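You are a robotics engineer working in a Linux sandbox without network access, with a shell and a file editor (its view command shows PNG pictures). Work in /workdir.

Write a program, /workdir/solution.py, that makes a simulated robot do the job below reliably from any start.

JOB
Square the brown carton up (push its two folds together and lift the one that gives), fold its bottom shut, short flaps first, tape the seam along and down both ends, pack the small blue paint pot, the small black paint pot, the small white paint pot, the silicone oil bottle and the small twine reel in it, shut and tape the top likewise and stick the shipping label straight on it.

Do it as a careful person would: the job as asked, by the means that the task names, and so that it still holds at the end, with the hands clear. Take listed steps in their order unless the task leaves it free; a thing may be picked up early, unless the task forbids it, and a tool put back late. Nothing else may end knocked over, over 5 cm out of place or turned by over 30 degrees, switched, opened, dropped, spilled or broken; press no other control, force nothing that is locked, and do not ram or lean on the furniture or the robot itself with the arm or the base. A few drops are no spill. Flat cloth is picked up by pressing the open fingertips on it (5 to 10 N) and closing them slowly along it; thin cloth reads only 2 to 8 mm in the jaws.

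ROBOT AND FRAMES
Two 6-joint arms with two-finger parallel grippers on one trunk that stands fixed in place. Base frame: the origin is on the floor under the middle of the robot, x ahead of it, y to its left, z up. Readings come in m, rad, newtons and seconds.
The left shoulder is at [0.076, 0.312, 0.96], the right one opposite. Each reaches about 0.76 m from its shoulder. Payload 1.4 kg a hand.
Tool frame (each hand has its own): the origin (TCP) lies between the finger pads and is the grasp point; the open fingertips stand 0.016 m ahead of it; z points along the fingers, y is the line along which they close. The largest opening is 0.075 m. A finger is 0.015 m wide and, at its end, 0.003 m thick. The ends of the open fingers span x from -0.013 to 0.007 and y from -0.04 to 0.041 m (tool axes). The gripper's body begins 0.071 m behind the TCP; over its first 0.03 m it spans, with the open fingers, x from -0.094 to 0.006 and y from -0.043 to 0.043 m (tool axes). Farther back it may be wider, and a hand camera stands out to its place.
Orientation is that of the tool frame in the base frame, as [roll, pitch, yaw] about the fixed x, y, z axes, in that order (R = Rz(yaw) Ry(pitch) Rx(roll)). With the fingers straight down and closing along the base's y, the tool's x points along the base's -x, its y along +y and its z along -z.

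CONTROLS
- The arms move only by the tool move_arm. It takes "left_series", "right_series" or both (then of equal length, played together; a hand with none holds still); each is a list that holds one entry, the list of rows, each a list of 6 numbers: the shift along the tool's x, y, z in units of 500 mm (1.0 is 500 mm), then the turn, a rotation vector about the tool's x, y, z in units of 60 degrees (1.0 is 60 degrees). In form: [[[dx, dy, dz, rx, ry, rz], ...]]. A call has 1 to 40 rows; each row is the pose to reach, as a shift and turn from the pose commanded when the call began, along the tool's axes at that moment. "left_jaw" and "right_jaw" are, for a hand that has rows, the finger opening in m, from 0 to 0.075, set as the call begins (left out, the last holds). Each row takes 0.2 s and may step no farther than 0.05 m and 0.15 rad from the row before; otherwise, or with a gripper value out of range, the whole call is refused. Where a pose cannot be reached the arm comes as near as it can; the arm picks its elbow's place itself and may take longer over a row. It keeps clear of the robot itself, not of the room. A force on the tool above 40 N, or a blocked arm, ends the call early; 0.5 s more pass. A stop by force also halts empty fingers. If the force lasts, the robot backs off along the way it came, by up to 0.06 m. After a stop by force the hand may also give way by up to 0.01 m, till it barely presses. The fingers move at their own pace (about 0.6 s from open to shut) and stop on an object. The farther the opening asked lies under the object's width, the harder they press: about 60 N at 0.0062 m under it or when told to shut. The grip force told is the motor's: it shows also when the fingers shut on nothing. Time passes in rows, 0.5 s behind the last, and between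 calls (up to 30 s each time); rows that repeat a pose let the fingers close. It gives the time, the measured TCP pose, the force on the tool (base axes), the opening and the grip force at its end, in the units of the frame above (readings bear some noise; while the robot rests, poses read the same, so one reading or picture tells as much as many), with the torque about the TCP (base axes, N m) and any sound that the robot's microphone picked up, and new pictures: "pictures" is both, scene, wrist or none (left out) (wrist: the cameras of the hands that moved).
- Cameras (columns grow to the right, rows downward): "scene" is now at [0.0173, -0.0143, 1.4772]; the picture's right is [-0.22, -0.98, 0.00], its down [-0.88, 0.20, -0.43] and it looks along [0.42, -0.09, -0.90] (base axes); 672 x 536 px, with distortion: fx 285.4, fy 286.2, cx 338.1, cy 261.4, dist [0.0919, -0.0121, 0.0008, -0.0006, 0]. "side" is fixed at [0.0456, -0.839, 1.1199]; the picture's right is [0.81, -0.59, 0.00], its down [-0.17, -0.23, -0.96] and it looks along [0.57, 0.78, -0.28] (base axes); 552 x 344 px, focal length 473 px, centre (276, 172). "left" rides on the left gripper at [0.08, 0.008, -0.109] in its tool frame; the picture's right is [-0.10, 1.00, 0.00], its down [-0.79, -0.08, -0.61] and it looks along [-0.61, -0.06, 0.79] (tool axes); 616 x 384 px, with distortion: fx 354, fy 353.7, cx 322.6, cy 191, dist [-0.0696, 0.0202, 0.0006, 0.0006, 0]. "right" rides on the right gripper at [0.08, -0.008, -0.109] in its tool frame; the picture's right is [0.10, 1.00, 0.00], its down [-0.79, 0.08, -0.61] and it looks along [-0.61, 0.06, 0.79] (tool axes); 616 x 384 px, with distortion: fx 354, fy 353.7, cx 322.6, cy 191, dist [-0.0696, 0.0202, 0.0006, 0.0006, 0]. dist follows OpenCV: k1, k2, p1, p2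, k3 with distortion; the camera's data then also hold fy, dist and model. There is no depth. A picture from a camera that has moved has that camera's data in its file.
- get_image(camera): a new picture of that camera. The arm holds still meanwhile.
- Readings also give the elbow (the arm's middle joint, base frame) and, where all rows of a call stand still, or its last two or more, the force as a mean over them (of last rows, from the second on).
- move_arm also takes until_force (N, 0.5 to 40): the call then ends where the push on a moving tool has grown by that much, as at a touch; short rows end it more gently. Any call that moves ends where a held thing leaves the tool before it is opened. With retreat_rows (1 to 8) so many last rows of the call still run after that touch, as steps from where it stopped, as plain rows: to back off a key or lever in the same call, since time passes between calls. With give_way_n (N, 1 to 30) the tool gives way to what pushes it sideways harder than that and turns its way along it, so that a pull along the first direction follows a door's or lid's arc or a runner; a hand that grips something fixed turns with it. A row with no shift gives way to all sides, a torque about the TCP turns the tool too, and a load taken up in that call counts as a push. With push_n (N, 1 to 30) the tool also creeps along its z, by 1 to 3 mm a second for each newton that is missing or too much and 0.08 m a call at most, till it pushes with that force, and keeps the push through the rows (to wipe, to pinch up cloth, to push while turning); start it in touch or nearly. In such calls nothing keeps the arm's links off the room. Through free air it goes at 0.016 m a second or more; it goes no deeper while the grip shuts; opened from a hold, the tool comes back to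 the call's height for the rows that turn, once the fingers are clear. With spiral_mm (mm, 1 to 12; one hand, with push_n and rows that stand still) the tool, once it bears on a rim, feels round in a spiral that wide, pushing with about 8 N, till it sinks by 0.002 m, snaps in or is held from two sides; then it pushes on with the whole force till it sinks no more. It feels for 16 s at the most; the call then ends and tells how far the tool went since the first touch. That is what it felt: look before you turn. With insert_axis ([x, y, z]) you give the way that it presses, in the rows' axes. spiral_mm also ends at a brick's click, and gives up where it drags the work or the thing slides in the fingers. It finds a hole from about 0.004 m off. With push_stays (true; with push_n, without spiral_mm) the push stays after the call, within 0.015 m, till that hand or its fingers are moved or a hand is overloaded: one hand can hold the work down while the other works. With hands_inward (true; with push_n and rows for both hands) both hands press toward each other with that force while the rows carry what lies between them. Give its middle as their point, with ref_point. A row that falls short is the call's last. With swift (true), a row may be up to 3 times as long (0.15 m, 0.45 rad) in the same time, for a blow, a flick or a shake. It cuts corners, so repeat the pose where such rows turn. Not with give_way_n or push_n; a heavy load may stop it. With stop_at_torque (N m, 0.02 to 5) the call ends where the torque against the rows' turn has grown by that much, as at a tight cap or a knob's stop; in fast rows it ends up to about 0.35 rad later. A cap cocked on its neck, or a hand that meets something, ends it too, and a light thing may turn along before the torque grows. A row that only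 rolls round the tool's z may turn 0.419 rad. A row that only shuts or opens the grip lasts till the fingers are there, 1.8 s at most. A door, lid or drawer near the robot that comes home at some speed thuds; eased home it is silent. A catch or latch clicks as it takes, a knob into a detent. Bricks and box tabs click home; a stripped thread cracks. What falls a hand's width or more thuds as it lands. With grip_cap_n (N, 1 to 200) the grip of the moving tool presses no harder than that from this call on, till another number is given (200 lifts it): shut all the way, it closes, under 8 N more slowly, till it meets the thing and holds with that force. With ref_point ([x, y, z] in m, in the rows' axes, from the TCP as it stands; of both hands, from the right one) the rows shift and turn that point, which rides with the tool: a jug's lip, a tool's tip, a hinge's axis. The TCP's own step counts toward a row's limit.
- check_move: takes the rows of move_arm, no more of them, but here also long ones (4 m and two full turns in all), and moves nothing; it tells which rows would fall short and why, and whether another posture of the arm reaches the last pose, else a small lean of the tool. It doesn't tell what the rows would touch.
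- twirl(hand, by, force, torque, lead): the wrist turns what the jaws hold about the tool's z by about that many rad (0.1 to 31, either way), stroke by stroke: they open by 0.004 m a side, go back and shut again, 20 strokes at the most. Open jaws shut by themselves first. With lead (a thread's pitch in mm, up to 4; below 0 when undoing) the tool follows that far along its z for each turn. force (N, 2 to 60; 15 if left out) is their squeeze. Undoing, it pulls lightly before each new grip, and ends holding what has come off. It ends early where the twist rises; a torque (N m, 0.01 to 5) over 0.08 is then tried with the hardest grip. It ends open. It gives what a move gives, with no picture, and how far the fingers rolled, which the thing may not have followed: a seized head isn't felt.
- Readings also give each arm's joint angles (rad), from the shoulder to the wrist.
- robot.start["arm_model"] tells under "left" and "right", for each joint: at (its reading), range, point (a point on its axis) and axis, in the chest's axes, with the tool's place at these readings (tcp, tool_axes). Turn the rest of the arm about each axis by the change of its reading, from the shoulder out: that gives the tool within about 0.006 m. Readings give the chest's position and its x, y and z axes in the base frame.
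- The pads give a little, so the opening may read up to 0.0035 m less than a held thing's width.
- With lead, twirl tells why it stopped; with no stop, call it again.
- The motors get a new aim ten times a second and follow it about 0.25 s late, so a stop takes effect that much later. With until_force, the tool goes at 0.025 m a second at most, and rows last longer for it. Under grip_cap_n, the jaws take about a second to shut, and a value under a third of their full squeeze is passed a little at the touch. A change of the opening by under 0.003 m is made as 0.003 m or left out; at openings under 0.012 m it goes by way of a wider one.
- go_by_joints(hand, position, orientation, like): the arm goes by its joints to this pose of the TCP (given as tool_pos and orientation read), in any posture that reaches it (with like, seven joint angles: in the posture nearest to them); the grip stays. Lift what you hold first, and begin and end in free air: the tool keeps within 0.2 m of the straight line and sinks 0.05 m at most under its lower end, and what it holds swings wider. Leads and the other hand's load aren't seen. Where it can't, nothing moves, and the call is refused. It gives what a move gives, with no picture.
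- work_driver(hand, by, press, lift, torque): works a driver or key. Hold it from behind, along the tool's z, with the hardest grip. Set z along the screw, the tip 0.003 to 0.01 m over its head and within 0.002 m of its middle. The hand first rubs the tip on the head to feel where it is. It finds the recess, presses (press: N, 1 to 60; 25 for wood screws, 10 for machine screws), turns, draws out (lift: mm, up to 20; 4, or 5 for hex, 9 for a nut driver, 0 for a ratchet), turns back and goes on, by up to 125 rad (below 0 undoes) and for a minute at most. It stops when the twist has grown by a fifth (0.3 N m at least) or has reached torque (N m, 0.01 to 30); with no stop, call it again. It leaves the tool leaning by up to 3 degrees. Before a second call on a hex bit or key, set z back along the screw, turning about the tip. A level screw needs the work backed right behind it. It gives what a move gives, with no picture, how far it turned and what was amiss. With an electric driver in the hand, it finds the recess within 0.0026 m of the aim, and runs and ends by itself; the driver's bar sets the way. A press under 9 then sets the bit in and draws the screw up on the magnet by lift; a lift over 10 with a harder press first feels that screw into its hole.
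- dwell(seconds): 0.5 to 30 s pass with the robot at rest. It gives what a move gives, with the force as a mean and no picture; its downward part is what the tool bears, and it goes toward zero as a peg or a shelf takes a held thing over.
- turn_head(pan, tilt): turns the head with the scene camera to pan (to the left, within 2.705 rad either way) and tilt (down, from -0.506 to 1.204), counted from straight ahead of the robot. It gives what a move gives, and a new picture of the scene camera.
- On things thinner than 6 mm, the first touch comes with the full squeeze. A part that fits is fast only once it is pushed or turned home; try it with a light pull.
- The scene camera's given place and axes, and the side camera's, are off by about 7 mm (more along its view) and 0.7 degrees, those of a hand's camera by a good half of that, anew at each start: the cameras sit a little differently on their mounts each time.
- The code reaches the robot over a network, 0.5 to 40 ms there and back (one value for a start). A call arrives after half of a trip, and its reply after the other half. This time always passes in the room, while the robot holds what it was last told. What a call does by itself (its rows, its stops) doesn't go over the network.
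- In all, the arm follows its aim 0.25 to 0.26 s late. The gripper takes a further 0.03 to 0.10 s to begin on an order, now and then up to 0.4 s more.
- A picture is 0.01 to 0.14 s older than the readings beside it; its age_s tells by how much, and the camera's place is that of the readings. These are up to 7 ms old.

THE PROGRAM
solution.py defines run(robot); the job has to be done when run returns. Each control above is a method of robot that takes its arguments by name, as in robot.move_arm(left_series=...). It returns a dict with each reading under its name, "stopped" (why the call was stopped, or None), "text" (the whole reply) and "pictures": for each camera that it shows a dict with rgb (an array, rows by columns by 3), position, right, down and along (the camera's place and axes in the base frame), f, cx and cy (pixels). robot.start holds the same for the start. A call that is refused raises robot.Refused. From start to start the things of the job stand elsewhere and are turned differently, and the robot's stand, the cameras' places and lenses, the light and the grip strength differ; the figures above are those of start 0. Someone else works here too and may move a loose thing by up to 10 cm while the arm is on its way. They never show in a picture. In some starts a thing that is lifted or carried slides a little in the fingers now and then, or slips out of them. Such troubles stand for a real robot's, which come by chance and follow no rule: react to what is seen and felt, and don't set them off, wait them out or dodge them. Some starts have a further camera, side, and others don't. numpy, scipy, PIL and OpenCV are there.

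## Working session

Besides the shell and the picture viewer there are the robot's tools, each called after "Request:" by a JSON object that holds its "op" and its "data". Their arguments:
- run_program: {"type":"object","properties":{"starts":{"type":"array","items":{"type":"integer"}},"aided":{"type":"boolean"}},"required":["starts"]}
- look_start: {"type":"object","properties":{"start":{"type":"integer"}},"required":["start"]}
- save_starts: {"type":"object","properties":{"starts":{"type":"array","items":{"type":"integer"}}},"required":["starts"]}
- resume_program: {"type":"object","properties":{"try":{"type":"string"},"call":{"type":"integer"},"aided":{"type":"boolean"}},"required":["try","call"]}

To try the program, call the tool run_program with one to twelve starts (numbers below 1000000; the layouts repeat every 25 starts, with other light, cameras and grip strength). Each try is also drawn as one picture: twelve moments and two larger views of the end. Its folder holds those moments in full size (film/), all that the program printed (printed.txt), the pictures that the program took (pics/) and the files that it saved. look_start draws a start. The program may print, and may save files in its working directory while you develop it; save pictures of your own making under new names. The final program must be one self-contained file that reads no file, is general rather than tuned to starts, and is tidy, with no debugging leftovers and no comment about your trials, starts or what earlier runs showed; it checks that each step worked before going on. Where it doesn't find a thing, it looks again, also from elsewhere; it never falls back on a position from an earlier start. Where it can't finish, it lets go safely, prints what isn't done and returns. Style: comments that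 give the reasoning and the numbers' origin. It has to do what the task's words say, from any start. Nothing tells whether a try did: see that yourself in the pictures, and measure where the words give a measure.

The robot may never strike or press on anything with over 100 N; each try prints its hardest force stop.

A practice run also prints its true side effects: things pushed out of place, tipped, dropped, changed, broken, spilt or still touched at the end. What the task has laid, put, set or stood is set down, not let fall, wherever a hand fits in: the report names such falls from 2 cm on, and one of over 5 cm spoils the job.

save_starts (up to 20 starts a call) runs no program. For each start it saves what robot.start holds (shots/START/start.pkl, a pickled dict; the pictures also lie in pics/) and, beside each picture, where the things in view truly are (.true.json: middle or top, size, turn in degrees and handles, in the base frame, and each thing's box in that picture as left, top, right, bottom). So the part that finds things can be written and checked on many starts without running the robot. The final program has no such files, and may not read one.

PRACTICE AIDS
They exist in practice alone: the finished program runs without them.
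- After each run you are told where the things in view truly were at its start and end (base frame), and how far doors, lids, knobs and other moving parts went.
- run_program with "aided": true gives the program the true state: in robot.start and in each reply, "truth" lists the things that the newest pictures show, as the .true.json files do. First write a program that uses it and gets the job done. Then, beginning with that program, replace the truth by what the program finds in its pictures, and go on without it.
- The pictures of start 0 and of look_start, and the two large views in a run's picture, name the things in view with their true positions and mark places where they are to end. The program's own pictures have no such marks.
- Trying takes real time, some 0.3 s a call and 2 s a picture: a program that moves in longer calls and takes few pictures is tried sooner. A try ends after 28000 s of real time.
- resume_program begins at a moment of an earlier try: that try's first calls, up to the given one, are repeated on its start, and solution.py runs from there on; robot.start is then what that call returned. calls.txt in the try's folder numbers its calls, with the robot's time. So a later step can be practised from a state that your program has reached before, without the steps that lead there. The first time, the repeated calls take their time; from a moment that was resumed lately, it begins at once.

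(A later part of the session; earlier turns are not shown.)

```bash
cd /workdir && sed -n 720,951p src/p5_job.py; cat src/dev.py
```

```text
        # Its free end hangs down, touches first and sticks; the hand gives way as the rest comes down.
        left.lead([laying(y, z) for y, z in ((0.03, 0.08), (0.03, 0.06), (0.036, 0.04), (0.04, 0.025), (0.04, 0.015))], 5)
        trace('laid', carton.pose)  #dev
        right.travel(dabbing(-0.035, 0.04), self.clutter(), 0.035, 0.015)
        dab(-0.035)
        trace('held', carton.pose)  #dev
        left.load = Load()
        left.grip(0.006)
        left.go(*[laying(0.04 + out, 0.015 + out / 5) for out in (0.015, 0.03, 0.06)], step=0.005)
        left.go(laying(0.14, 0.08))
        self.park(left)
        for y in (-0.035, -0.012, 0.012, 0.035):
            if y > -0.03:
                dab(y)
            right.go(dabbing(y, 0.025))
        self.park()
        trace('end', carton.pose)  #dev

    def check_label(self):
        top = self.locate_carton() @ frame([LABEL_ASIDE, 0, UPRIGHT + CARD], Rz(90))
        off = inv(top) @ self.find('label', label, top, (0.06, 0.06), (-20, 0, 20)).pose
        print('   label', (off[:2, 3] * 1000).round(), round(yaw_of(off), 1))  #dev
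        if abs(yaw_of(off)) > 8 or abs(off[0, 3]) > HALF_LENGTH - 0.057 or abs(off[1, 3]) > 0.02:
            raise Trouble('the label does not lie straight on the top')

    # ----- Turning the shut carton -----

    def wring(self, goal, by):
        """Squeeze two facing walls, bring the carton to the goal's place and turn it clockwise.

        The squeeze runs from the left hand to the right one. They reach from where it points ahead
        to where it points to the right, so one stroke turns the carton by about a quarter.
        """
        left, right, carton = self.left, self.right, self.carton

        def hands(place, heading, out=0.0, up=0.0):
            half = (HALF_WIDTH, HALF_LENGTH)[quarters % 2]
            M = frame(place + UP * (carton.rim - 0.03 + up), Rz(heading))
            # The fingertips stand 8 mm to either side, so that the squeeze helps the turn.
            aside = 0.008 * np.clip(by / 30, -1, 1)
            near, far = app(M, [[-half - 0.004 - out, 0.015 + aside, 0], [half + 0.006 + out, 0.015 - aside, 0.01]])
            # Upright, the right hand can follow a quarter turn; leaning, both stay clear of open flaps.
            if by > 45:
                # The left one faces the near wall more squarely, as far as the trunk leaves it room.
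                share, swing = np.interp(heading, [-100, 30], [0, 1]), np.interp(place[0], [0.43, 0.46], [0, 8])
                return (touching(near, aim(-68 + swing * share, 52 + 10 * share, 90)),
                        touching(far, aim(heading, 0), HEEL))
            return touching(near, aim(-68, 48, -90)), touching(far, aim(50, 45, 90))

        def start():
            return carton.pose[:3, 3], yaw_of(carton.pose @ frame(R=Rz(-90 * quarters)))

        def hover():
            right.travel(hands(*start(), 0.028, 0.05)[1], self.clutter(), 0, 0.015)
            left.travel(hands(*start(), 0.035)[0], self.clutter(), 0, 0.015)

        quarters = round((yaw_of(carton.pose) - by / 2 + (45 if by > 45 else 80)) / 90)
        self.approach(self.locate_carton, hover)
        (place, heading), end = start(), goal[:3, 3]
        self.rig.lead([hands(place, heading, out) for out in (0.028, 0.015)])
        # First along the squeeze, which cannot slip; the carton turns a tenth less than the hands.
        line = Rz(heading)[:, 0]
        halfway = place + line * (line @ (end - place))
        way = [(place, heading)] + [(halfway + (end - halfway) * share, heading - 1.1 * by * share)
                                    for share in np.linspace(0, 1, 2 + int(abs(by) / 10))]
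        targets = {left: [], right: []}
        for place, heading in way:
            for arm, pose, part in zip(self.rig.arms, hands(place, heading), (TIP, HEEL)):
                targets[arm].append(arm.target(pose, -5 * arm.side * Rz(heading)[:, 0], part))
        self.rig.play(targets, 0.013)
        trace('wrung', goal)  #dev
        carton.pose = frame(end, Rz(-by) @ carton.pose[:3, :3])
        away = [hands(end, heading, out, up) for out, up in ((0, 0), (0.025, 0), (0.03, 0.06))]
        self.rig.play({arm: [arm.target(pair[k]) for pair in away] for k, arm in enumerate(self.rig.arms)}, 0.02)

    def place_carton(self, goal, near_enough=0.022):
        for strokes in itertools.count():
            self.locate_carton()
            by = (yaw_of(self.carton.pose) - yaw_of(goal) + 45) % 360 - 45
            # The same tolerance holds for the middle and for what the turn does 0.15 m from it.
            if max(apart(self.carton.pose, goal), 0.15 * np.radians(abs(by))) < near_enough:
                return
            if strokes == 5:
                raise Trouble('the carton does not get to its place')
            # Across the robot's view the carton is longer, and the left hand needs room before it.
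            farther = max(0.015, 0.45 - goal[0, 3]) if by > 110 else 0
            self.wring(moved(goal, [farther, 0, 0]), by if by < 110 else 93)
            self.park()

    def turn_round(self):
        self.place_carton(self.home @ frame(R=Rz(180)))
        self.carton.pose = self.carton.pose @ frame(R=Rz(180))

    def lay_down(self):
        """Lift the carton between the fingertips, before its middle, so that it swings on to its side."""
        carton = self.carton
        self.place_carton(self.home)
        # x and z of the fingertips, and the hands' own turn. They begin just under its centre of
        # mass, 115 mm up, and rise no higher than its far edge needs to pass under them. Then they
        # set that edge down and trip the carton over it, should it not have swung far enough.
        way = ((-0.03, 0.108, 0), (-0.03, 0.14, 12), (-0.03, 0.166, 32), (-0.03, 0.138, 42), (0.025, 0.135, 50),
               (0.04, 0.108, 50))

        def poses(arm, lean, out=0.0):
            heading, pitch, roll = lean
            return [touching(app(carton.pose, [x, -arm.side * (HALF_LENGTH + 0.004 + out), z]),
                             carton.pose[:3, :3] @ Ry(pitch + by) @ aim(heading, 90, roll)) for x, z, by in way]

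        def lean(arm):
            # The hand stays out of the carton's swing. The more squarely it faces it, the less it slips.
            swing = block(carton.pose, 0.34, 2 * HALF_LENGTH, 0.3)
            return arm.choose(itertools.product(arm.side * np.arange(40, 66, 5), (10, 20, 30), range(-90, 91, 30)),
                              lambda lean: poses(arm, lean) + poses(arm, lean, 0.035)[:1],
                              [BENCH, swing, *self.clutter('carton')], behind=-0.025,
                              cost=lambda lean: (lean[1] - abs(lean[0])) / 400)[0]

        leans = {arm: lean(arm) for arm in self.rig.arms}
        print('   flip', *leans.values(), np.round(self.left.chosen, 3), np.round(self.right.chosen, 3))  #dev

        def hover():
            for arm in self.rig.arms:
                arm.travel(poses(arm, leans[arm], 0.035)[0], self.clutter(), 0)

        self.approach(self.locate_carton, hover)
        self.rig.lead([[poses(arm, leans[arm], out)[0] for arm in self.rig.arms] for out in (0.035, 0.015, 0.005)])
        # 7 N of squeeze hold the carton's 1.2 N and still let it turn.
        targets = {arm: [arm.target(pose, 7 * arm.side * carton.pose[:3, 1] + 0.6 * UP)
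                         for pose in poses(arm, leans[arm])] for arm in self.rig.arms}
        self.rig.play({arm: way[:1] for arm, way in targets.items()}, 0.013)
        trace('flip 0', carton.pose)  #dev
        for k in range(1, 5) if VERBOSE > 1 else (): self.rig.play({arm: way[k:k + 1] for arm, way in targets.items()}, 0.013); trace('flip', carton.pose)  #dev
        if VERBOSE > 1: targets = {arm: way[4:] for arm, way in targets.items()}  #dev
        self.rig.play({arm: way[1:] for arm, way in targets.items()}, 0.013)
        trace('flip 1', carton.pose)  #dev
        self.rig.play({arm: [arm.target(moved(poses(arm, leans[arm], out)[-1], UP * up))
                             for out, up in ((0, 0), (0.035, 0), (0.035, 0.03))] for arm in self.rig.arms}, 0.015)

    def turn_over(self):
        self.far_flaps, self.turning = SHUT, True
        if self.carton is not None and self.carton.rim == BOTTOM_UP:
            self.lay_down()
            self.see_which_way_up()
        if self.carton is None:
            self.stand_up()
            self.see_which_way_up()
        if self.carton is None or self.carton.rim != UPRIGHT:
            raise Trouble('the carton has not come upright')
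        self.turning = False

    def steps(self):
        def shut(end):
            return [(f'fold the {end} flaps', self.fold_flaps),
                    (f'tape the first half of the {end} seam', self.tape_half),
                    (f'turn the carton round for the rest of the {end} seam', self.turn_round),
                    (f'tape the second half of the {end} seam', self.tape_half)]

        return [('find the things', self.survey), ('make room', self.make_room),
                ('square the carton up', self.square_up), ('stand it up', self.set_up),
                *shut('bottom'), ('turn the carton over', self.turn_over),
                *[(f'pack the {item.name}', lambda item=item: self.pack(item)) for item in ITEMS],
                *shut('top'), ('stick the label on', self.stick_label),
                ('get the label straight', self.check_label), ('put the tape gun back', self.put_gun_back)]

    # ----- When a step does not come off -----

    def back_off(self, arm):
        """Take the strain off a hand, and draw it away from what it works on."""
        self.rig.play({arm: [arm.angles + arm.give(arm.angles)]})
        if arm.load.weight:
            arm.go(moved(arm.pose, UP * np.clip(TABLE + 0.25 - arm.pose[2, 3], 0.02, 0.2)), step=0.02)
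        elif apart(arm.pose, PARKED[arm.name]) > 0.06:
            if arm.squeeze > 0.7 and arm.opening > 0.001:
                arm.grip(min(arm.opening + 0.025, 0.075))
            arm.go(moved(arm.pose @ frame([0, 0, -0.04]), UP * 0.02), step=0.015)

    def let_go(self):
        """Bring the hands clear, and set down the gun or an item that they still hold."""
        def put_away(arm):
            if arm is self.right and self.grip is not None:
                if arm.opening > HANDLE[0]:
                    self.put_gun(self.gun)
                arm.load, self.grip = Load(), None
            elif self.in_hand and arm.load.weight:
                if arm.opening > self.in_hand.held / 2:
                    self.set_down(arm, self.taken_at)
                arm.load, self.in_hand = Load(), None

        for move, arm in itertools.product((self.back_off, put_away, self.park), (self.right, self.left)):
            try:
                move(arm)
            except Trouble as why:
                print(f'While letting go: {why}.')

    def take_stock(self):
        """After a mishap the carton may stand or lie in another way than is thought."""
        if self.edge is None:
            return
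        self.park()
        if self.turning:
            self.see_which_way_up()
        elif self.carton is None:
            self.see_open_carton()
        if self.carton is not None:
            self.see_flaps()

    def attempt(self, name, step):
        """Each step begins by looking at how things are, so it can simply be done again."""
        for again in range(TRIES):
            try:
                if again:
                    self.take_stock()
                step()
                return True
            except Trouble as why:
                print(f'Could not {name}: {why}.')
                print('FAILED', D.n, [f'{f.name}:{f.lineno}' for f in traceback.extract_tb(why.__traceback__)][1:])  #dev
                if not RETRY: return False  #dev
                self.let_go()
        return False


def run(robot):
    job = Job(robot)
    steps = job.steps()
    for done, (name, step) in enumerate(steps):
        if not job.attempt(name, step):
            left_over = steps[done:-1]
            if job.gun_rest is not None and not job.attempt(*steps[-1]):
                left_over.append(steps[-1])
            print('Not done: ' + '; '.join(name for name, _ in left_over) + '.')
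            return
    print('The job is done.')
import sys,os,glob,pickle,traceback,time as _time
np.set_printoptions(precision=3,suppress=True,linewidth=220)
class D: n=0; truth={}; new={}; job=None; t=0; k=0; reply={}; pic=0
_call=Rig.call
def call(self,control,**a):
    D.n+=1; r=_call(self,control,**a); D.t=r.get('time',D.t); D.reply=r
    if control in('get_image','turn_head'): D.new={t['name']:t for t in r.get('truth') or []}; D.truth.update(D.new)
    for k in r:
        if k.startswith(('left hand','right hand')): print('    SHORT',D.n,k,str(r[k])[:200])
    if r.get('heard') and not set(str(r['heard']).replace(',',' ').split())<= {'rip'} and VERBOSE: print('    heard',D.n,r['heard'])
    return r
Rig.call=call
def overlay(p,parts,out=200,zoom=1.5):
    uv=p.project(np.concatenate([a for a,_ in parts])).clip(-200,900); u,v=(uv.min(0)+uv.max(0))/2; k=out/max(np.ptp(uv,axis=0).max()*zoom,50)
    A=np.array([[k,0,out/2-k*u],[0,k,out/2-k*v]]); rgb=p.rgb[:,:,::-1].copy(); rgb[p.hidden]=rgb[p.hidden]//2+np.uint8([60,0,0]); im=cv2.warpAffine(rgb,A,(out,out),flags=cv2.INTER_CUBIC)
    for P,c in parts: cv2.polylines(im,[cv2.convexHull(((p.project(P)*k+A[:,2]).clip(-4000,4000)*16).astype(np.int32))],1,(0,255,0) if c else (255,0,255),1,16,4)
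    return im
def keep(p,parts,tag):
    D.k+=1; im=overlay(p,parts,260); cv2.putText(im,f'{D.n} {tag}',(2,12),0,0.4,(0,255,255)); cv2.imwrite(f'o{D.n:04d}_{D.k:03d}.jpg',im)
def flaps():
    return ' '.join(f"{n.split()[2][0]}{n.split()[3][0]}={v['now']:.0f}" for n,v in sorted(D.new.items(),key=lambda x:x[0].split()[::-1]) if 'now' in v and abs(v['now'])>1 and n.split()[2:]not in(['back','wall'],['right','wall']))
def check(what,seen,p,model):
    M=seen.pose; e=''; t=D.new
    try:
        if 'carton' in what:
            c=D.job.carton
            if c is None: v=t['brown carton']; e=((M[:2,3]-v['centre'][:2])*1000).round(),round(wrapped(yaw_of(M)-v['yaw']-90,180))
            else:
                P={n.split()[2]:np.array(v['pivot']) for n,v in t.items() if n.endswith('flap')}; a,b=('left','right') if 'left' in P and 'right' in P else ('front','back'); e=((M[:3,3]-(P[a]+P[b])/2)[:2]*1000).round()
        elif 'gun' in what: v=t['red tape gun']; e=((M[:3,3]-v['handles'][0])*1000).round(),round(wrapped(yaw_of(M)-v['yaw'],180))
        elif 'label' in what: v=t['shipping label']; e=((M[:3,3]-v['centre'])*1000).round(),round(wrapped(yaw_of(M)-v['yaw']-90,180))
        else: v=[x for n,x in t.items() if what in n][0]; e=((M[:2,3]-v['centre'][:2])*1000).round(),v['tilt']
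    except (KeyError,IndexError): pass
    print(f'   {D.n} {"see" if seen.clear else "SURE" if seen.sure else "UNSURE"} {what}',M[:2,3],round(yaw_of(M)),*([seen.shape.round()] if len(seen.shape) else []),f'{seen.share:.2f} {seen.score:.2f} {seen.doubt[:2].max()*1000:.1f}','e',*(e if isinstance(e,tuple) else [e]),flaps() if 'carton' in what else '')
    keep(p,model(M,*seen.shape),what)
    if not seen.clear or KEEP: p.layers={}; pickle.dump((p.__dict__,what,M,seen.shape,t),open(f'see{D.n:04d}_{D.k:03d}.pkl','wb'))
def check_held(x,share,pics,G,G0):
    v=D.truth.get('red tape gun'); print(f'   {D.n} held',(x[:3]*1000).round(),np.degrees(x[3:]).round(1),round(share,2),'roller moved',((app(G,ROLLER)-app(G0,ROLLER))*1000).round(),v and ('e',((G[:3,3]-v['handles'][0])*1000).round(),((app(G,[0.093,0.019,0])-v['centre'])*1000).round()))
    for p in pics: keep(p,gun(G),'held')
def trace(tag,C,look=True):
    if not VERBOSE: return
    j=D.job; s=''
    for a in j.rig.arms:
        if apart(a.pose,PARKED[a.name])>0.1: s+=f' {a.name[0]} {(app(inv(C)@a.pose,TIP)*1000).round()} o{a.opening*1000:.0f} F{np.round(D.reply.get(a.name+"_ft_force",ZERO))}'
    if look and VERBOSE>1:
        try: j.rig.call('get_image',camera='side')
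        except Trouble: j.rig.call('get_image',camera='scene')
        s+=' '+flaps(); v=D.new.get('brown carton')
        if v and not('pack' in D.name or 'label' in D.name): s+=f" c{np.round(v['centre'],3)} t{v.get('tilt')}" 
    for n,v in D.new.items():
        if VERBOSE>1 and look and ('label' in n and 'label' in D.name or D.name[9:] in n and 'pack' in D.name): s+=f" {n[-3:]} {(app(inv(C),v['centre'])*1000).round()} t{v.get('tilt')} y{round(wrapped(v.get('yaw',0)-yaw_of(C),180))}"
    print(f'    {D.n} {tag}{s}')
def pack_(o):
    if isinstance(o,Item): return ('Item',ITEMS.index(o))
    if isinstance(o,(Rig,Eye,Arm)): return ('skip',)
    if isinstance(o,dict): return ('dict',[(pack_(k),pack_(v)) for k,v in o.items()])
    if isinstance(o,list): return ('list',[pack_(v) for v in o])
    if type(o).__name__ in('Standing','Load'): return ('obj',type(o).__name__,pack_(o.__dict__))
    return ('v',o)
def unpack_(o):
    if o[0]=='Item': return ITEMS[o[1]]
    if o[0]=='dict': return {unpack_(k):unpack_(v) for k,v in o[1] if v[0]!='skip'}
    if o[0]=='list': return [unpack_(v) for v in o[1]]
    if o[0]=='obj': x=object.__new__(globals()[o[1]]); x.__dict__.update(unpack_(o[2])); return x
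    return o[1]
def parts_(j): return [j,j.left,j.right,j.eye]
def save_ck(j):
    pickle.dump(dict(t=D.t,n=D.n,i=D.i,name=D.name,tool=list(j.right.reading[:3,3])+list(j.left.reading[:3,3]),state=[pack_(o.__dict__) for o in parts_(j)]),open(f'ck{D.n:04d}.pkl','wb'))
_place=Job.place_carton
def place_carton(self,*a):
    if getattr(D,'name',0): save_ck(self); print('   ck',D.n)
    return _place(self,*a)
Job.place_carton=place_carton
def run(robot):
    sys.stdout=open('out.txt','w',buffering=1); t=robot.start['time']; first=0; t0=_time.time()
    if t>0:
        for f in sorted(glob.glob('/workdir/runs/*/ck*.pkl'))[::-1]:
            c=pickle.load(open(f,'rb'))
            if abs(c['t']-t)<0.3 and np.allclose(c['tool'],robot.start['right_tool_pos']+robot.start['left_tool_pos'],atol=0.0005): break
        else: print('NO CHECKPOINT'); return
        robot.start=dict(robot.start,pictures=pickle.load(open('/workdir/shots/0/start.pkl','rb'))['pictures'])
    j=D.job=Job(robot)
    if t>0:
        for o,s in zip(parts_(j),c['state']): o.__dict__.update(unpack_(s))
        names=[n for n,_ in j.steps()]; first=names.index(c['name']) if c['name'] in names else c['i']; D.n=c['n']; D.t=t; print('resumed',f)
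    for i,(name,step) in enumerate(j.steps()):
        if i<first: continue
        print(f'== {D.n} t{D.t:.0f} ({_time.time()-t0:.0f}s) {name}')
        D.i,D.name=i,name
        if i: save_ck(j)
        if name==STOP: break
        try:
            if not j.attempt(name,step): print('GAVE UP'); break
        except Exception: print(traceback.format_exc()); break
    else: print(f'== {D.n} t{D.t:.0f} ({_time.time()-t0:.0f}s) DONE')
_send=Rig.send
def send(self,rows,jaw,options):
    r=_send(self,rows,jaw,options)
    for a,Q in rows.items():
        T=Posture(a.side,Q[-1]).tools[0]; d=apart(T,a.reading); e=Q[-1]-angles_for(a.side,a.reading)[0]
        if d>0.1 or r and 'blocked' in r: print(f'    DEV {D.n} {a.name} {d*1000:.0f}mm {np.degrees(np.linalg.norm(turn_between(T,a.reading))):.0f}deg',e.round(2),len(Q),'STOP' if r else '')
    return r
Rig.send=send
def trace_gun(tag):
    if VERBOSE<2: return
    j=D.job; j.rig.call('get_image',camera='scene'); v=D.new.get('red tape gun')
    if not v: j.rig.call('get_image',camera='right'); v=D.new.get('red tape gun')
    if v:
        G=inv(j.right.pose@inv(j.grip)); a,b=app(G,v['handles'][0]),app(G,v['centre']); print('   gun',D.n,tag,(a*1000).round(),(b*1000).round(),'droop',round(np.degrees(np.arctan2(a[2]-b[2],0.093)),1),'o',round(j.right.opening*1000,1),'N',j.right.squeeze,'t',round(D.t))
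```

```bash
cd /workdir && cat src/p4_bench.py
```

```text
from p3_things import *  #dev

# ---------------------------------------------------------------------------------------------
# The job: what is known of the bench, and the tape gun's handling
# ---------------------------------------------------------------------------------------------

PARKED = {'left': frame([0.2, 0.58, 1.0], aim(50, 10)), 'right': frame([0.0, -0.66, 0.98], aim(-100, 10))}
# Before anything is found: all that lies on the bench is under 0.1 m high, but for a card that
# stands at its back.
LYING_THINGS = block(on_table(0.6, 0), 0.8, 1.8, 0.09)
BACK, BACK_HEIGHT = 0.68, 0.29

# Two grips on the gun's handle, in the gun's frame. The plain one reaches it as it is found, with
# more tilt the farther off that is. The working one is turned half round, so that the wrist can hold the gun nose down at the carton;
# it needs the gun to lie turned outward.
PLAIN_GRIPS = [frame([0.025, 0, -0.002], axes(Ry(-tilt) @ -UP, [-1, 0, 0])) for tilt in (0, 12, 24, 36)]
WORKING_GRIP = frame([0.048, 0, -0.005], axes(Ry(-15) @ -UP, [1, 0, 0]))
HANDLE = 0.014, 0.028  # what the opening reads on it
FULL_GRIP = 200

STARTED, SPRUNG = 22, 50  # a flap that has been bent to 45 or 90 degrees springs back to these
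FOLDED = 33  # from this angle on, a fingertip takes a long flap down without sliding the carton
BOTTOM_UP, UPRIGHT = 0.177, 0.101  # height of the upper creases, on open flaps and on the bottom
# Edges of the fingers from tip to root: the four of the shut pair, and the back of one open finger.
SHUT_EDGES = np.array([[(tip, side * 0.003, 0.016), (root, side * 0.018, -0.04)]
                       for tip, root in ((-0.012, -0.058), (0.006, 0.006)) for side in (-1, 1)])
OPEN_EDGE = np.array([[(-0.003, -0.0405, 0.016), (-0.003, -0.0595, -0.04)]])


class Standing:
    """The standing carton: its frame on the bench, its upper creases' height, its flaps' angles."""

    def __init__(self, pose, rim, square):
        self.pose, self.rim, self.square, self.flaps = pose, rim, square, OPEN.copy()

    def plates(self, pose, square, *flaps):
        return carton_plates(pose @ frame(UP * (self.rim - WALL / 2)), square, flaps,
                             OPEN if self.rim == BOTTOM_UP else SHUT)

    def model(self, pose, *shape):
        return card(self.plates(pose, *shape))

    def box(self):
        above = FLAP * np.cos(np.radians(min(self.flaps.min(), 85)))
        skew = HALF_WIDTH * abs(np.cos(np.radians(self.square)))
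        return block(self.pose, 2 * HALF_WIDTH + CARD, 2 * (HALF_LENGTH + skew) + CARD, self.rim + above)

    def in_view(self):
        """The flaps whose angles a picture can tell: the long ones hide the short ones once they lean."""
        return (NEAR, FAR) if self.flaps[[NEAR, FAR]].max() > 15 else (NEAR, FAR, LEFT, RIGHT)

    def outline(self, picture, side=None, angle=None):
        """The pixels that the carton covers, or would cover with one flap at another angle."""
        flaps = np.where(np.arange(4) == side, angle, self.flaps)
        return picture.draw([plate.corners() for plate in self.plates(self.pose, self.square, *flaps)]) > 0

    def raised_flaps(self, picture):
        """The flaps' angles, put right where card shows beyond the outline as a raised flap would."""
        flaps = self.flaps.copy()
        beyond = (cv2.dilate(self.outline(picture).astype(np.uint8), np.ones((5, 5))) == 0) & ~picture.hidden
        for side, angle in itertools.product(self.in_view(), (SPRUNG, STARTED, 0)):
            only = beyond & self.outline(picture, side, angle)
            if angle < self.flaps[side] - 15 and only.sum() > 25 and picture.layer('card')[only].mean() > 0.75:
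                flaps[side] = angle
        return flaps

    def point(self, x, y, z=0.0):
        """A point in the carton's axes, with z counted from the upper creases."""
        return app(self.pose, [x, y, self.rim + z])

    def aim(self, heading, tilt, roll=0.0):
        return self.pose[:3, :3] @ aim(heading, tilt, roll)

    def flap(self, side, angle=0.0):
        """A frame in the middle of a flap's crease: z along the flap, x out of its outer face."""
        return self.pose @ carton_wall(side, self.square) @ frame(UP * self.rim, Ry(-angle))

    def way_down(self, side, last):
        """Angles 8 degrees apart for a finger that folds a flap, from well outside of it."""
        return range(last, int(self.flaps[side]) - 16, -8)[::-1]

    def folding(self, side, angle, R, place, reach=0.056, edges=SHUT_EDGES):
        """The tool pose in which a finger holds a flap at this angle, at a place along its crease.

        At first the finger's slanting edge bears on the flap's free edge, which presses the carton
        down and keeps it from sliding. Once the flap lies along the finger, the tip takes over.
        """
        flap, runs = self.flap(side, angle), edges[:, 1] - edges[:, 0]
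        seen = runs @ R.T @ self.flap(side)[:3, :3]
        slants = np.degrees(np.arctan2(-seen[:, 0], seen[:, 2]))
        k = slants.argmax()
        if angle >= slants[k]:
            return touching(app(flap, [0, place, reach]), R, edges[k, 0])
        share = (FLAP - reach) / np.hypot(seen[k, 0], seen[k, 2])
        return touching(app(flap, [0, place + share * seen[k, 1], FLAP]), R, edges[k, 0] + share * runs[k])


class Workplace:
    """Keeps track of the things on the bench, and finds them again when they have moved."""

    def __init__(self, robot):
        self.rig = Rig(robot)
        self.left, self.right = self.rig.arms
        self.eye = Eye(self.rig)
        self.edge = None
        self.lying, self.square, self.far_flaps = None, 2.0, OPEN  # the carton while it does not stand
        self.carton = None
        self.gun = self.gun_home = self.gun_rest = self.grip = None
        self.feeder = None
        self.items = {}

    def feeder_box(self):
        return Box(self.feeder @ frame([0.015, 0, -LABEL_HEIGHT / 2]), [0.145, 0.12, LABEL_HEIGHT])

    def clutter(self, *without):
        """Boxes round all that is on the bench, but for the things named."""
        if self.edge is None:
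            return [LYING_THINGS, block(on_table(BACK + 0.2, -0.15), 0.4, 0.8, BACK_HEIGHT)]
        boxes = {'back': block(on_table(max(BACK, self.edge + 0.44) + 0.2, -0.15), 0.4, 0.8, BACK_HEIGHT),
                 'feeder': self.feeder_box()}
        if self.carton is not None:
            boxes['carton'] = self.carton.box()
        else:
            corners = np.concatenate([plate.corners() for plate in lying_plates(frame(), self.square, self.far_flaps)])
            low, high = corners.min(0), corners.max(0)
            boxes['carton'] = Box(self.lying @ frame((low + high) / 2), high - low)
        if self.grip is None:
            boxes['handle'] = Box(self.gun, [0.12, 0.022, 0.03])
            boxes['gun'] = Box(self.gun @ frame([0.16, 0.018, 0]), [0.17, 0.125, 2 * GUN_HEIGHT])
        for item, pose in self.items.items():
            boxes[item] = block(pose, item.width, item.width, item.height)
        return [box for name, box in boxes.items() if name not in without]

    def park(self, *arms):
        """Move hands out of the head camera's view."""
        for arm in arms or self.rig.arms:
            if apart(arm.pose, PARKED[arm.name]) > 0.06:
                arm.travel(PARKED[arm.name], self.clutter())

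    def find(self, what, model, middle, reach, turns=(0,), shape=(), slack=(), picture=None, free=None):
        """Search for a thing; if that fails, again with the free hands parked and the head turned."""
        def pictures():
            yield picture or self.eye.scene()
            self.park(*(self.rig.arms if free is None else free))
            for head in (HEAD, *OTHER_HEADS):
                yield self.eye.scene(head)

        sightings = []
        for each in pictures():
            seen = search(each, model, middle, reach, turns, shape, slack)
            check(what, seen, each, model)  #dev
            if seen.clear:
                return seen
            sightings += [seen] * seen.sure
        if not sightings:
            raise Trouble(f'the {what} is not to be seen')
        return max(sightings, key=lambda seen: seen.share)

    def track(self, what, model, pose, turns=(0,), shape=(), slack=(), hand=None, picture=None, free=None):
        """Measure a thing where it was last, with a hand's camera if one is given, or else search."""
        near = self.eye.take(hand.name) if hand else picture or self.eye.scene()
        seen = measure([near], model, pose, shape, slack)
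        check(what, seen, near, model)  #dev
        if seen.clear:
            return seen
        # Someone else may have moved it by 0.1 m.
        return self.find(what, model, pose, (0.14, 0.14), turns, shape, slack, None if hand else near, free)

    def approach(self, locate, hover):
        """Bring the hands near a thing, and again if it has moved meanwhile or they had to leave."""
        pose = locate(False)
        for _ in range(3):
            hover()
            hands = [arm.pose for arm in self.rig.arms]
            before, pose = pose, locate(True)
            if apart(pose, before) < 0.012 and np.linalg.norm(turn_between(pose, before)) < 0.15:
                if any(apart(arm.pose, hand) > 0.02 for arm, hand in zip(self.rig.arms, hands)):
                    hover()
                return
        raise Trouble('it does not stay in its place')

    def lying_model(self, pose, square):
        return card(lying_plates(pose, square, self.far_flaps))

    def locate_lying(self, near=False):
        seen = self.track('carton', self.lying_model, self.lying, range(-30, 31, 10), [self.square],
                          [0.1 if self.square < 10 else 8])
        self.lying, self.square = seen.pose, seen.shape[0]
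        return self.lying

    def locate_carton(self, near=False, free=None):
        """With a hand near it, less of the carton is seen, so its shape is then taken as known."""
        carton, picture = self.carton, self.eye.scene()
        for _ in range(2):
            seen = self.track('carton', carton.model, carton.pose, range(-75, 91, 15), [carton.square, *carton.flaps],
                              [1] * 5 if near else [5, 6, 6, 6, 6], picture=picture, free=free)
            carton.pose, carton.square, carton.flaps, picture = seen.pose, seen.shape[0], seen.shape[1:], seen.pictures[0]
            expected, carton.flaps = carton.flaps, carton.raised_flaps(picture)
            if (carton.flaps == expected).all():
                break
            print('   OPEN', carton.flaps.round())  #dev
        return carton.pose

    def locate_item(self, item, hand=None, picture=None):
        seen = self.track(item.name, item.model, self.items[item], hand=hand, picture=picture)
        # Whether it stands on the mat or beside it makes 4 mm in its measured place.
        foot = ground(seen.pictures[0], *seen.pose[:2, 3])[0]
        if abs(foot[2, 3] - seen.pose[2, 3]) > MAT / 2:
            foot[:3, 3] = measure(seen.pictures, item.model, foot).pose[:3, 3]
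        self.items[item] = foot
        return foot

    def look_at_end(self):
        """A picture of the standing carton's right end and top, from the right hand's camera."""
        arm, carton = self.right, self.carton
        # The camera sees this place, in tool axes, from 0.3 m and just clear of the fingertips.
        in_view = np.array([-0.05, 0, 0.16])
        poses = [touching(carton.point(0, -HALF_LENGTH, -0.03), carton.aim(heading, tilt), in_view)
                 for heading in (80, 70, 60, 50) for tilt in (38, 30, 22)]
        arm.travel(arm.choose(poses, lambda pose: [pose], self.clutter())[0], self.clutter(), 0.075)
        picture = self.eye.take('right')
        self.park(arm)
        return picture

    def tape_on_end(self, picture):
        """Places (x, z from the bench) in a 4 mm grid on the right end wall that show tape."""
        grid = cuboid(np.arange(-0.1, 0.1, 0.004), [-HALF_LENGTH - CARD / 2], np.arange(0, self.carton.rim - 0.004, 0.004))
        taped = grid[picture.at(picture.layer('tape'), picture.project(app(self.carton.pose, grid))) > 0.5]
        keep(picture, self.carton.model(self.carton.pose, 90, *self.carton.flaps), 'end'); print('   end', len(taped), *((taped.min(0), taped.max(0), np.median(taped, axis=0)) if len(taped) else ()))  #dev
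        return taped[:, ::2]

    def see_flaps(self):
        """From above, a half-raised long flap hides in the carton's outline; from the end it shows."""
        carton = self.carton
        self.locate_carton()
        pictures = [self.eye.scene(), self.look_at_end()]

        def agreement(side, angle):
            # Of angles that the pictures cannot tell apart, the one that was expected wins.
            return sum((picture.layer('card') - 0.5)[carton.outline(picture, side, angle) & ~picture.hidden].sum()
                       for picture in pictures) - abs(angle - carton.flaps[side])

        for side in 2 * carton.in_view():
            carton.flaps[side] = max([carton.flaps[side], *range(0, 91, 6)], key=lambda angle: agreement(side, angle))
        print('   flaps', carton.flaps.round(), flaps()); [keep(p, carton.model(carton.pose, carton.square, *carton.flaps), 'flaps') for p in pictures]  #dev

    def see_which_way_up(self):
        """With its bottom taped it has one outline whichever way up it is; the tape on its end tells."""
        if self.carton is None:
            self.carton = Standing(self.lying @ frame([-FLAP / 2, 0, 0]), UPRIGHT, 90.0)
        self.carton = Standing(self.carton.pose, BOTTOM_UP, 90.0)
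        self.carton.flaps = SHUT.copy()
        self.park()
        pose = self.find('carton', self.carton.model, self.carton.pose, (0.15, 0.15), range(-30, 31, 15),
                         [90, *SHUT], [3] * 5).pose
        self.carton.pose = pose
        taped = self.tape_on_end(self.look_at_end())
        if len(taped) < 30:
            raise Trouble("no tape is seen on the carton's end")
        x, z = np.median(taped, axis=0)
        if z < 0.05:
            self.carton = Standing(pose, UPRIGHT, 90.0)
        elif z < 0.11 and x > 0:
            self.carton, self.lying, self.square = None, pose @ frame([FLAP / 2, 0, 0]), 90.0
        elif z < 0.11:
            raise Trouble('the carton lies with its opening away from the hands')

    def see_open_carton(self):
        """While all its flaps are open it may lie, flat or squared to any degree, or stand."""
        picture, standing = self.eye.scene(), Standing(self.lying, BOTTOM_UP, 85.0)
        lying = max((search(picture, self.lying_model, self.lying, (0.14, 0.14), range(-30, 31, 15), [square], [8])
                     for square in (2, 25, 50, 75, 100)), key=lambda seen: seen.merit)
        upright = search(picture, standing.model, self.lying @ frame([0.05, 0, 0]),
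                         (0.16, 0.14), range(-30, 31, 15), [85, *OPEN], [8] * 5)
        check('carton', lying, picture, self.lying_model); print('   upright', round(upright.merit, 2), round(lying.merit, 2))  #dev
        if not (lying.sure or upright.sure):
            raise Trouble('the carton is not to be seen')
        if upright.merit > lying.merit:
            self.carton, standing.pose, standing.square = standing, upright.pose, upright.shape[0]
        else:
            self.lying, self.square = lying.pose, max(lying.shape[0], 2)

    def survey(self):
        """Calibrate on the flat carton, then find everything else."""
        self.park()
        flat = self.find('flat carton', flat_carton, on_table(0.45, -0.18), (0.2, 0.2), range(-40, 41, 10)).pose
        scenes, views = [self.eye.scene()], []
        flat = measure(scenes, flat_carton, flat).pose
        for arm in self.rig.arms:
            outline = app(flat, RING * [0.14, 0.2, 0] + [0, -HALF_WIDTH, 0])
            for angles in self.eye.viewpoints(arm, outline, self.clutter()):
                arm.travel(arm.posture(angles).tools[0], self.clutter(), jaw=0)
                picture = self.eye.take(arm.name)
                views.append((arm, arm.angles, picture))
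            self.park(arm)
        scenes.append(self.eye.scene())
        again = measure(scenes[1:], flat_carton, flat)
        if not again.sure or apart(again.pose, flat) > 0.003:
            raise Trouble('the carton was moved during the calibration')
        self.lying = self.eye.calibrate(flat, scenes, views)
        picture = self.eye.scene()
        self.gun = self.gun_home = self.find('tape gun', gun, frame([0.44, -0.56, TABLE + GUN_HEIGHT]),
                                             (0.2, 0.24), range(-40, 41, 10), picture=picture).pose
        self.feeder = self.find('label', feeder, frame([0.6, 0.1, TABLE + LABEL_HEIGHT]), (0.2, 0.3),
                                range(-30, 31, 15), picture=picture).pose
        self.items = {item: self.find(item.name, item.model, frame([0.44, 0.12, TABLE + MAT]), (0.24, 0.32),
                                      picture=picture).pose for item in ITEMS}
        self.edge = bench_edge(picture)

    def take_gun(self, grip, free=None):
        arm = self.right

        def locate(near):
            self.gun = self.track('tape gun', gun, self.gun, range(-30, 31, 10), hand=near and arm, free=free).pose
            return self.gun

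        def hover():
            arm.travel(moved(self.gun @ grip, UP * 0.07), self.clutter(), jaw=0.06)

        self.approach(locate, hover)
        pose = self.gun @ grip
        arm.lead([moved(pose, UP * z) for z in (0.045, 0.025, 0.01, 0, 0)], step=0.012)
        if not HANDLE[0] < arm.grip(0, FULL_GRIP) < HANDLE[1]:
            raise Trouble("the fingers missed the gun's handle")
        self.hold_gun(grip)
        trace_gun('grip')  #dev
        arm.go(moved(pose, UP * 0.02), moved(pose, UP * 0.1), step=0.02)
        trace_gun('lifted')  #dev
        self.feel_gun()

    def hold_gun(self, grip):
        self.grip = grip
        self.right.load = Load(np.c_[app(inv(grip), GUN_BALLS[:, :3]), GUN_BALLS[:, 3]], GUN_WEIGHT,
                               app(inv(grip), GUN_MIDDLE))

    def feel_gun(self):
        if self.right.opening < HANDLE[0]:
            raise Trouble('the gun has slipped out of the fingers')

    def see_gun_in_hand(self):
        """Correct the grip by how the held gun is seen; it can slide and turn between the pads."""
        pictures = [self.eye.scene(), self.eye.take('right')]

        def held(grip):
            return gun(self.right.pose @ inv(grip))

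        grip = max((self.grip @ frame(R=Ry(droop)) for droop in range(-24, 25, 4)),
                   key=lambda grip: pictures[0].best_shift(held(grip), ZERO[None])[1])
        # The pads' normal is the tool's y; the other spreads are for the arm's own errors.
        x, _, share = fit(pictures, lambda x: held(grip @ twist(x)),
                          [0.008, 0.002, 0.004, 0.015, 0.06, 0.015], (0.016, 0.01, 0.006, 0.004))
        print('   droop', np.degrees(turn_between(self.grip, grip)).round(), [round(pictures[0].best_shift(held(self.grip @ frame(R=Ry(d))), ZERO[None])[1], 2) for d in range(-24, 25, 4)]); check_held(x, share, pictures, self.right.pose @ inv(grip @ twist(x)), self.right.pose @ inv(self.grip))  #dev
        if share < 0.4:
            raise Trouble('the gun is not as expected in the hand')
        self.hold_gun(grip @ twist(x))

    def put_gun(self, place):
        arm, pose = self.right, place @ self.grip
        arm.travel(moved(pose, UP * 0.09), self.clutter())
        self.feel_gun()
        arm.lead([moved(pose, UP * 0.04), moved(pose, UP * 0.012)])
        # With the weight no longer allowed for, the soft arm lets the gun down on the bench.
        arm.load, self.grip, self.gun = Load(), None, place
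        arm.go(pose, step=0.01)
        arm.grip(0.06)
        arm.go(moved(pose, UP * 0.09))

    def plain_grip(self, *places):
        return self.right.choose(PLAIN_GRIPS, lambda grip: [moved(place @ grip, UP * z) for place in places
                                                            for z in (0, 0.07)])[0]

    def rest_for_gun(self):
        """A bare place, as far to the right as can be, at which both grips reach the gun."""
        picture, grips = self.eye.scene(), (self.plain_grip(self.gun), WORKING_GRIP)
        bare = np.maximum(picture.layer('bench'), picture.draw([points for points, _ in gun(self.gun)]) > 0)
        head = np.r_[RING * 0.06 + ROLL, RING[::2] * 0.03 + ROLLER, RING[::2] * 0.03 + [0.19, -0.01, 0]]
        places = [frame([x, y, TABLE + GUN_HEIGHT], Rz(yaw)) for x, y, yaw
                  in itertools.product(np.arange(0.22, 0.43, 0.02), np.arange(-0.77, -0.52, 0.02), range(0, 46, 5))]

        def cost(place):
            taken = 1 - picture.at(bare, picture.project(app(place, head - UP * GUN_HEIGHT))).mean()
            return 2 * taken + 0.7 * app(place, ROLL)[1]

        # The gun rests on its roll, which has to be well on the bench.
        return self.right.choose([place for place in places if app(place, ROLL)[0] > self.edge + 0.065],
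                                 lambda place: [moved(place @ grip, UP * z) for grip in grips for z in (0, 0.07)],
                                 cost=cost)[0]
```

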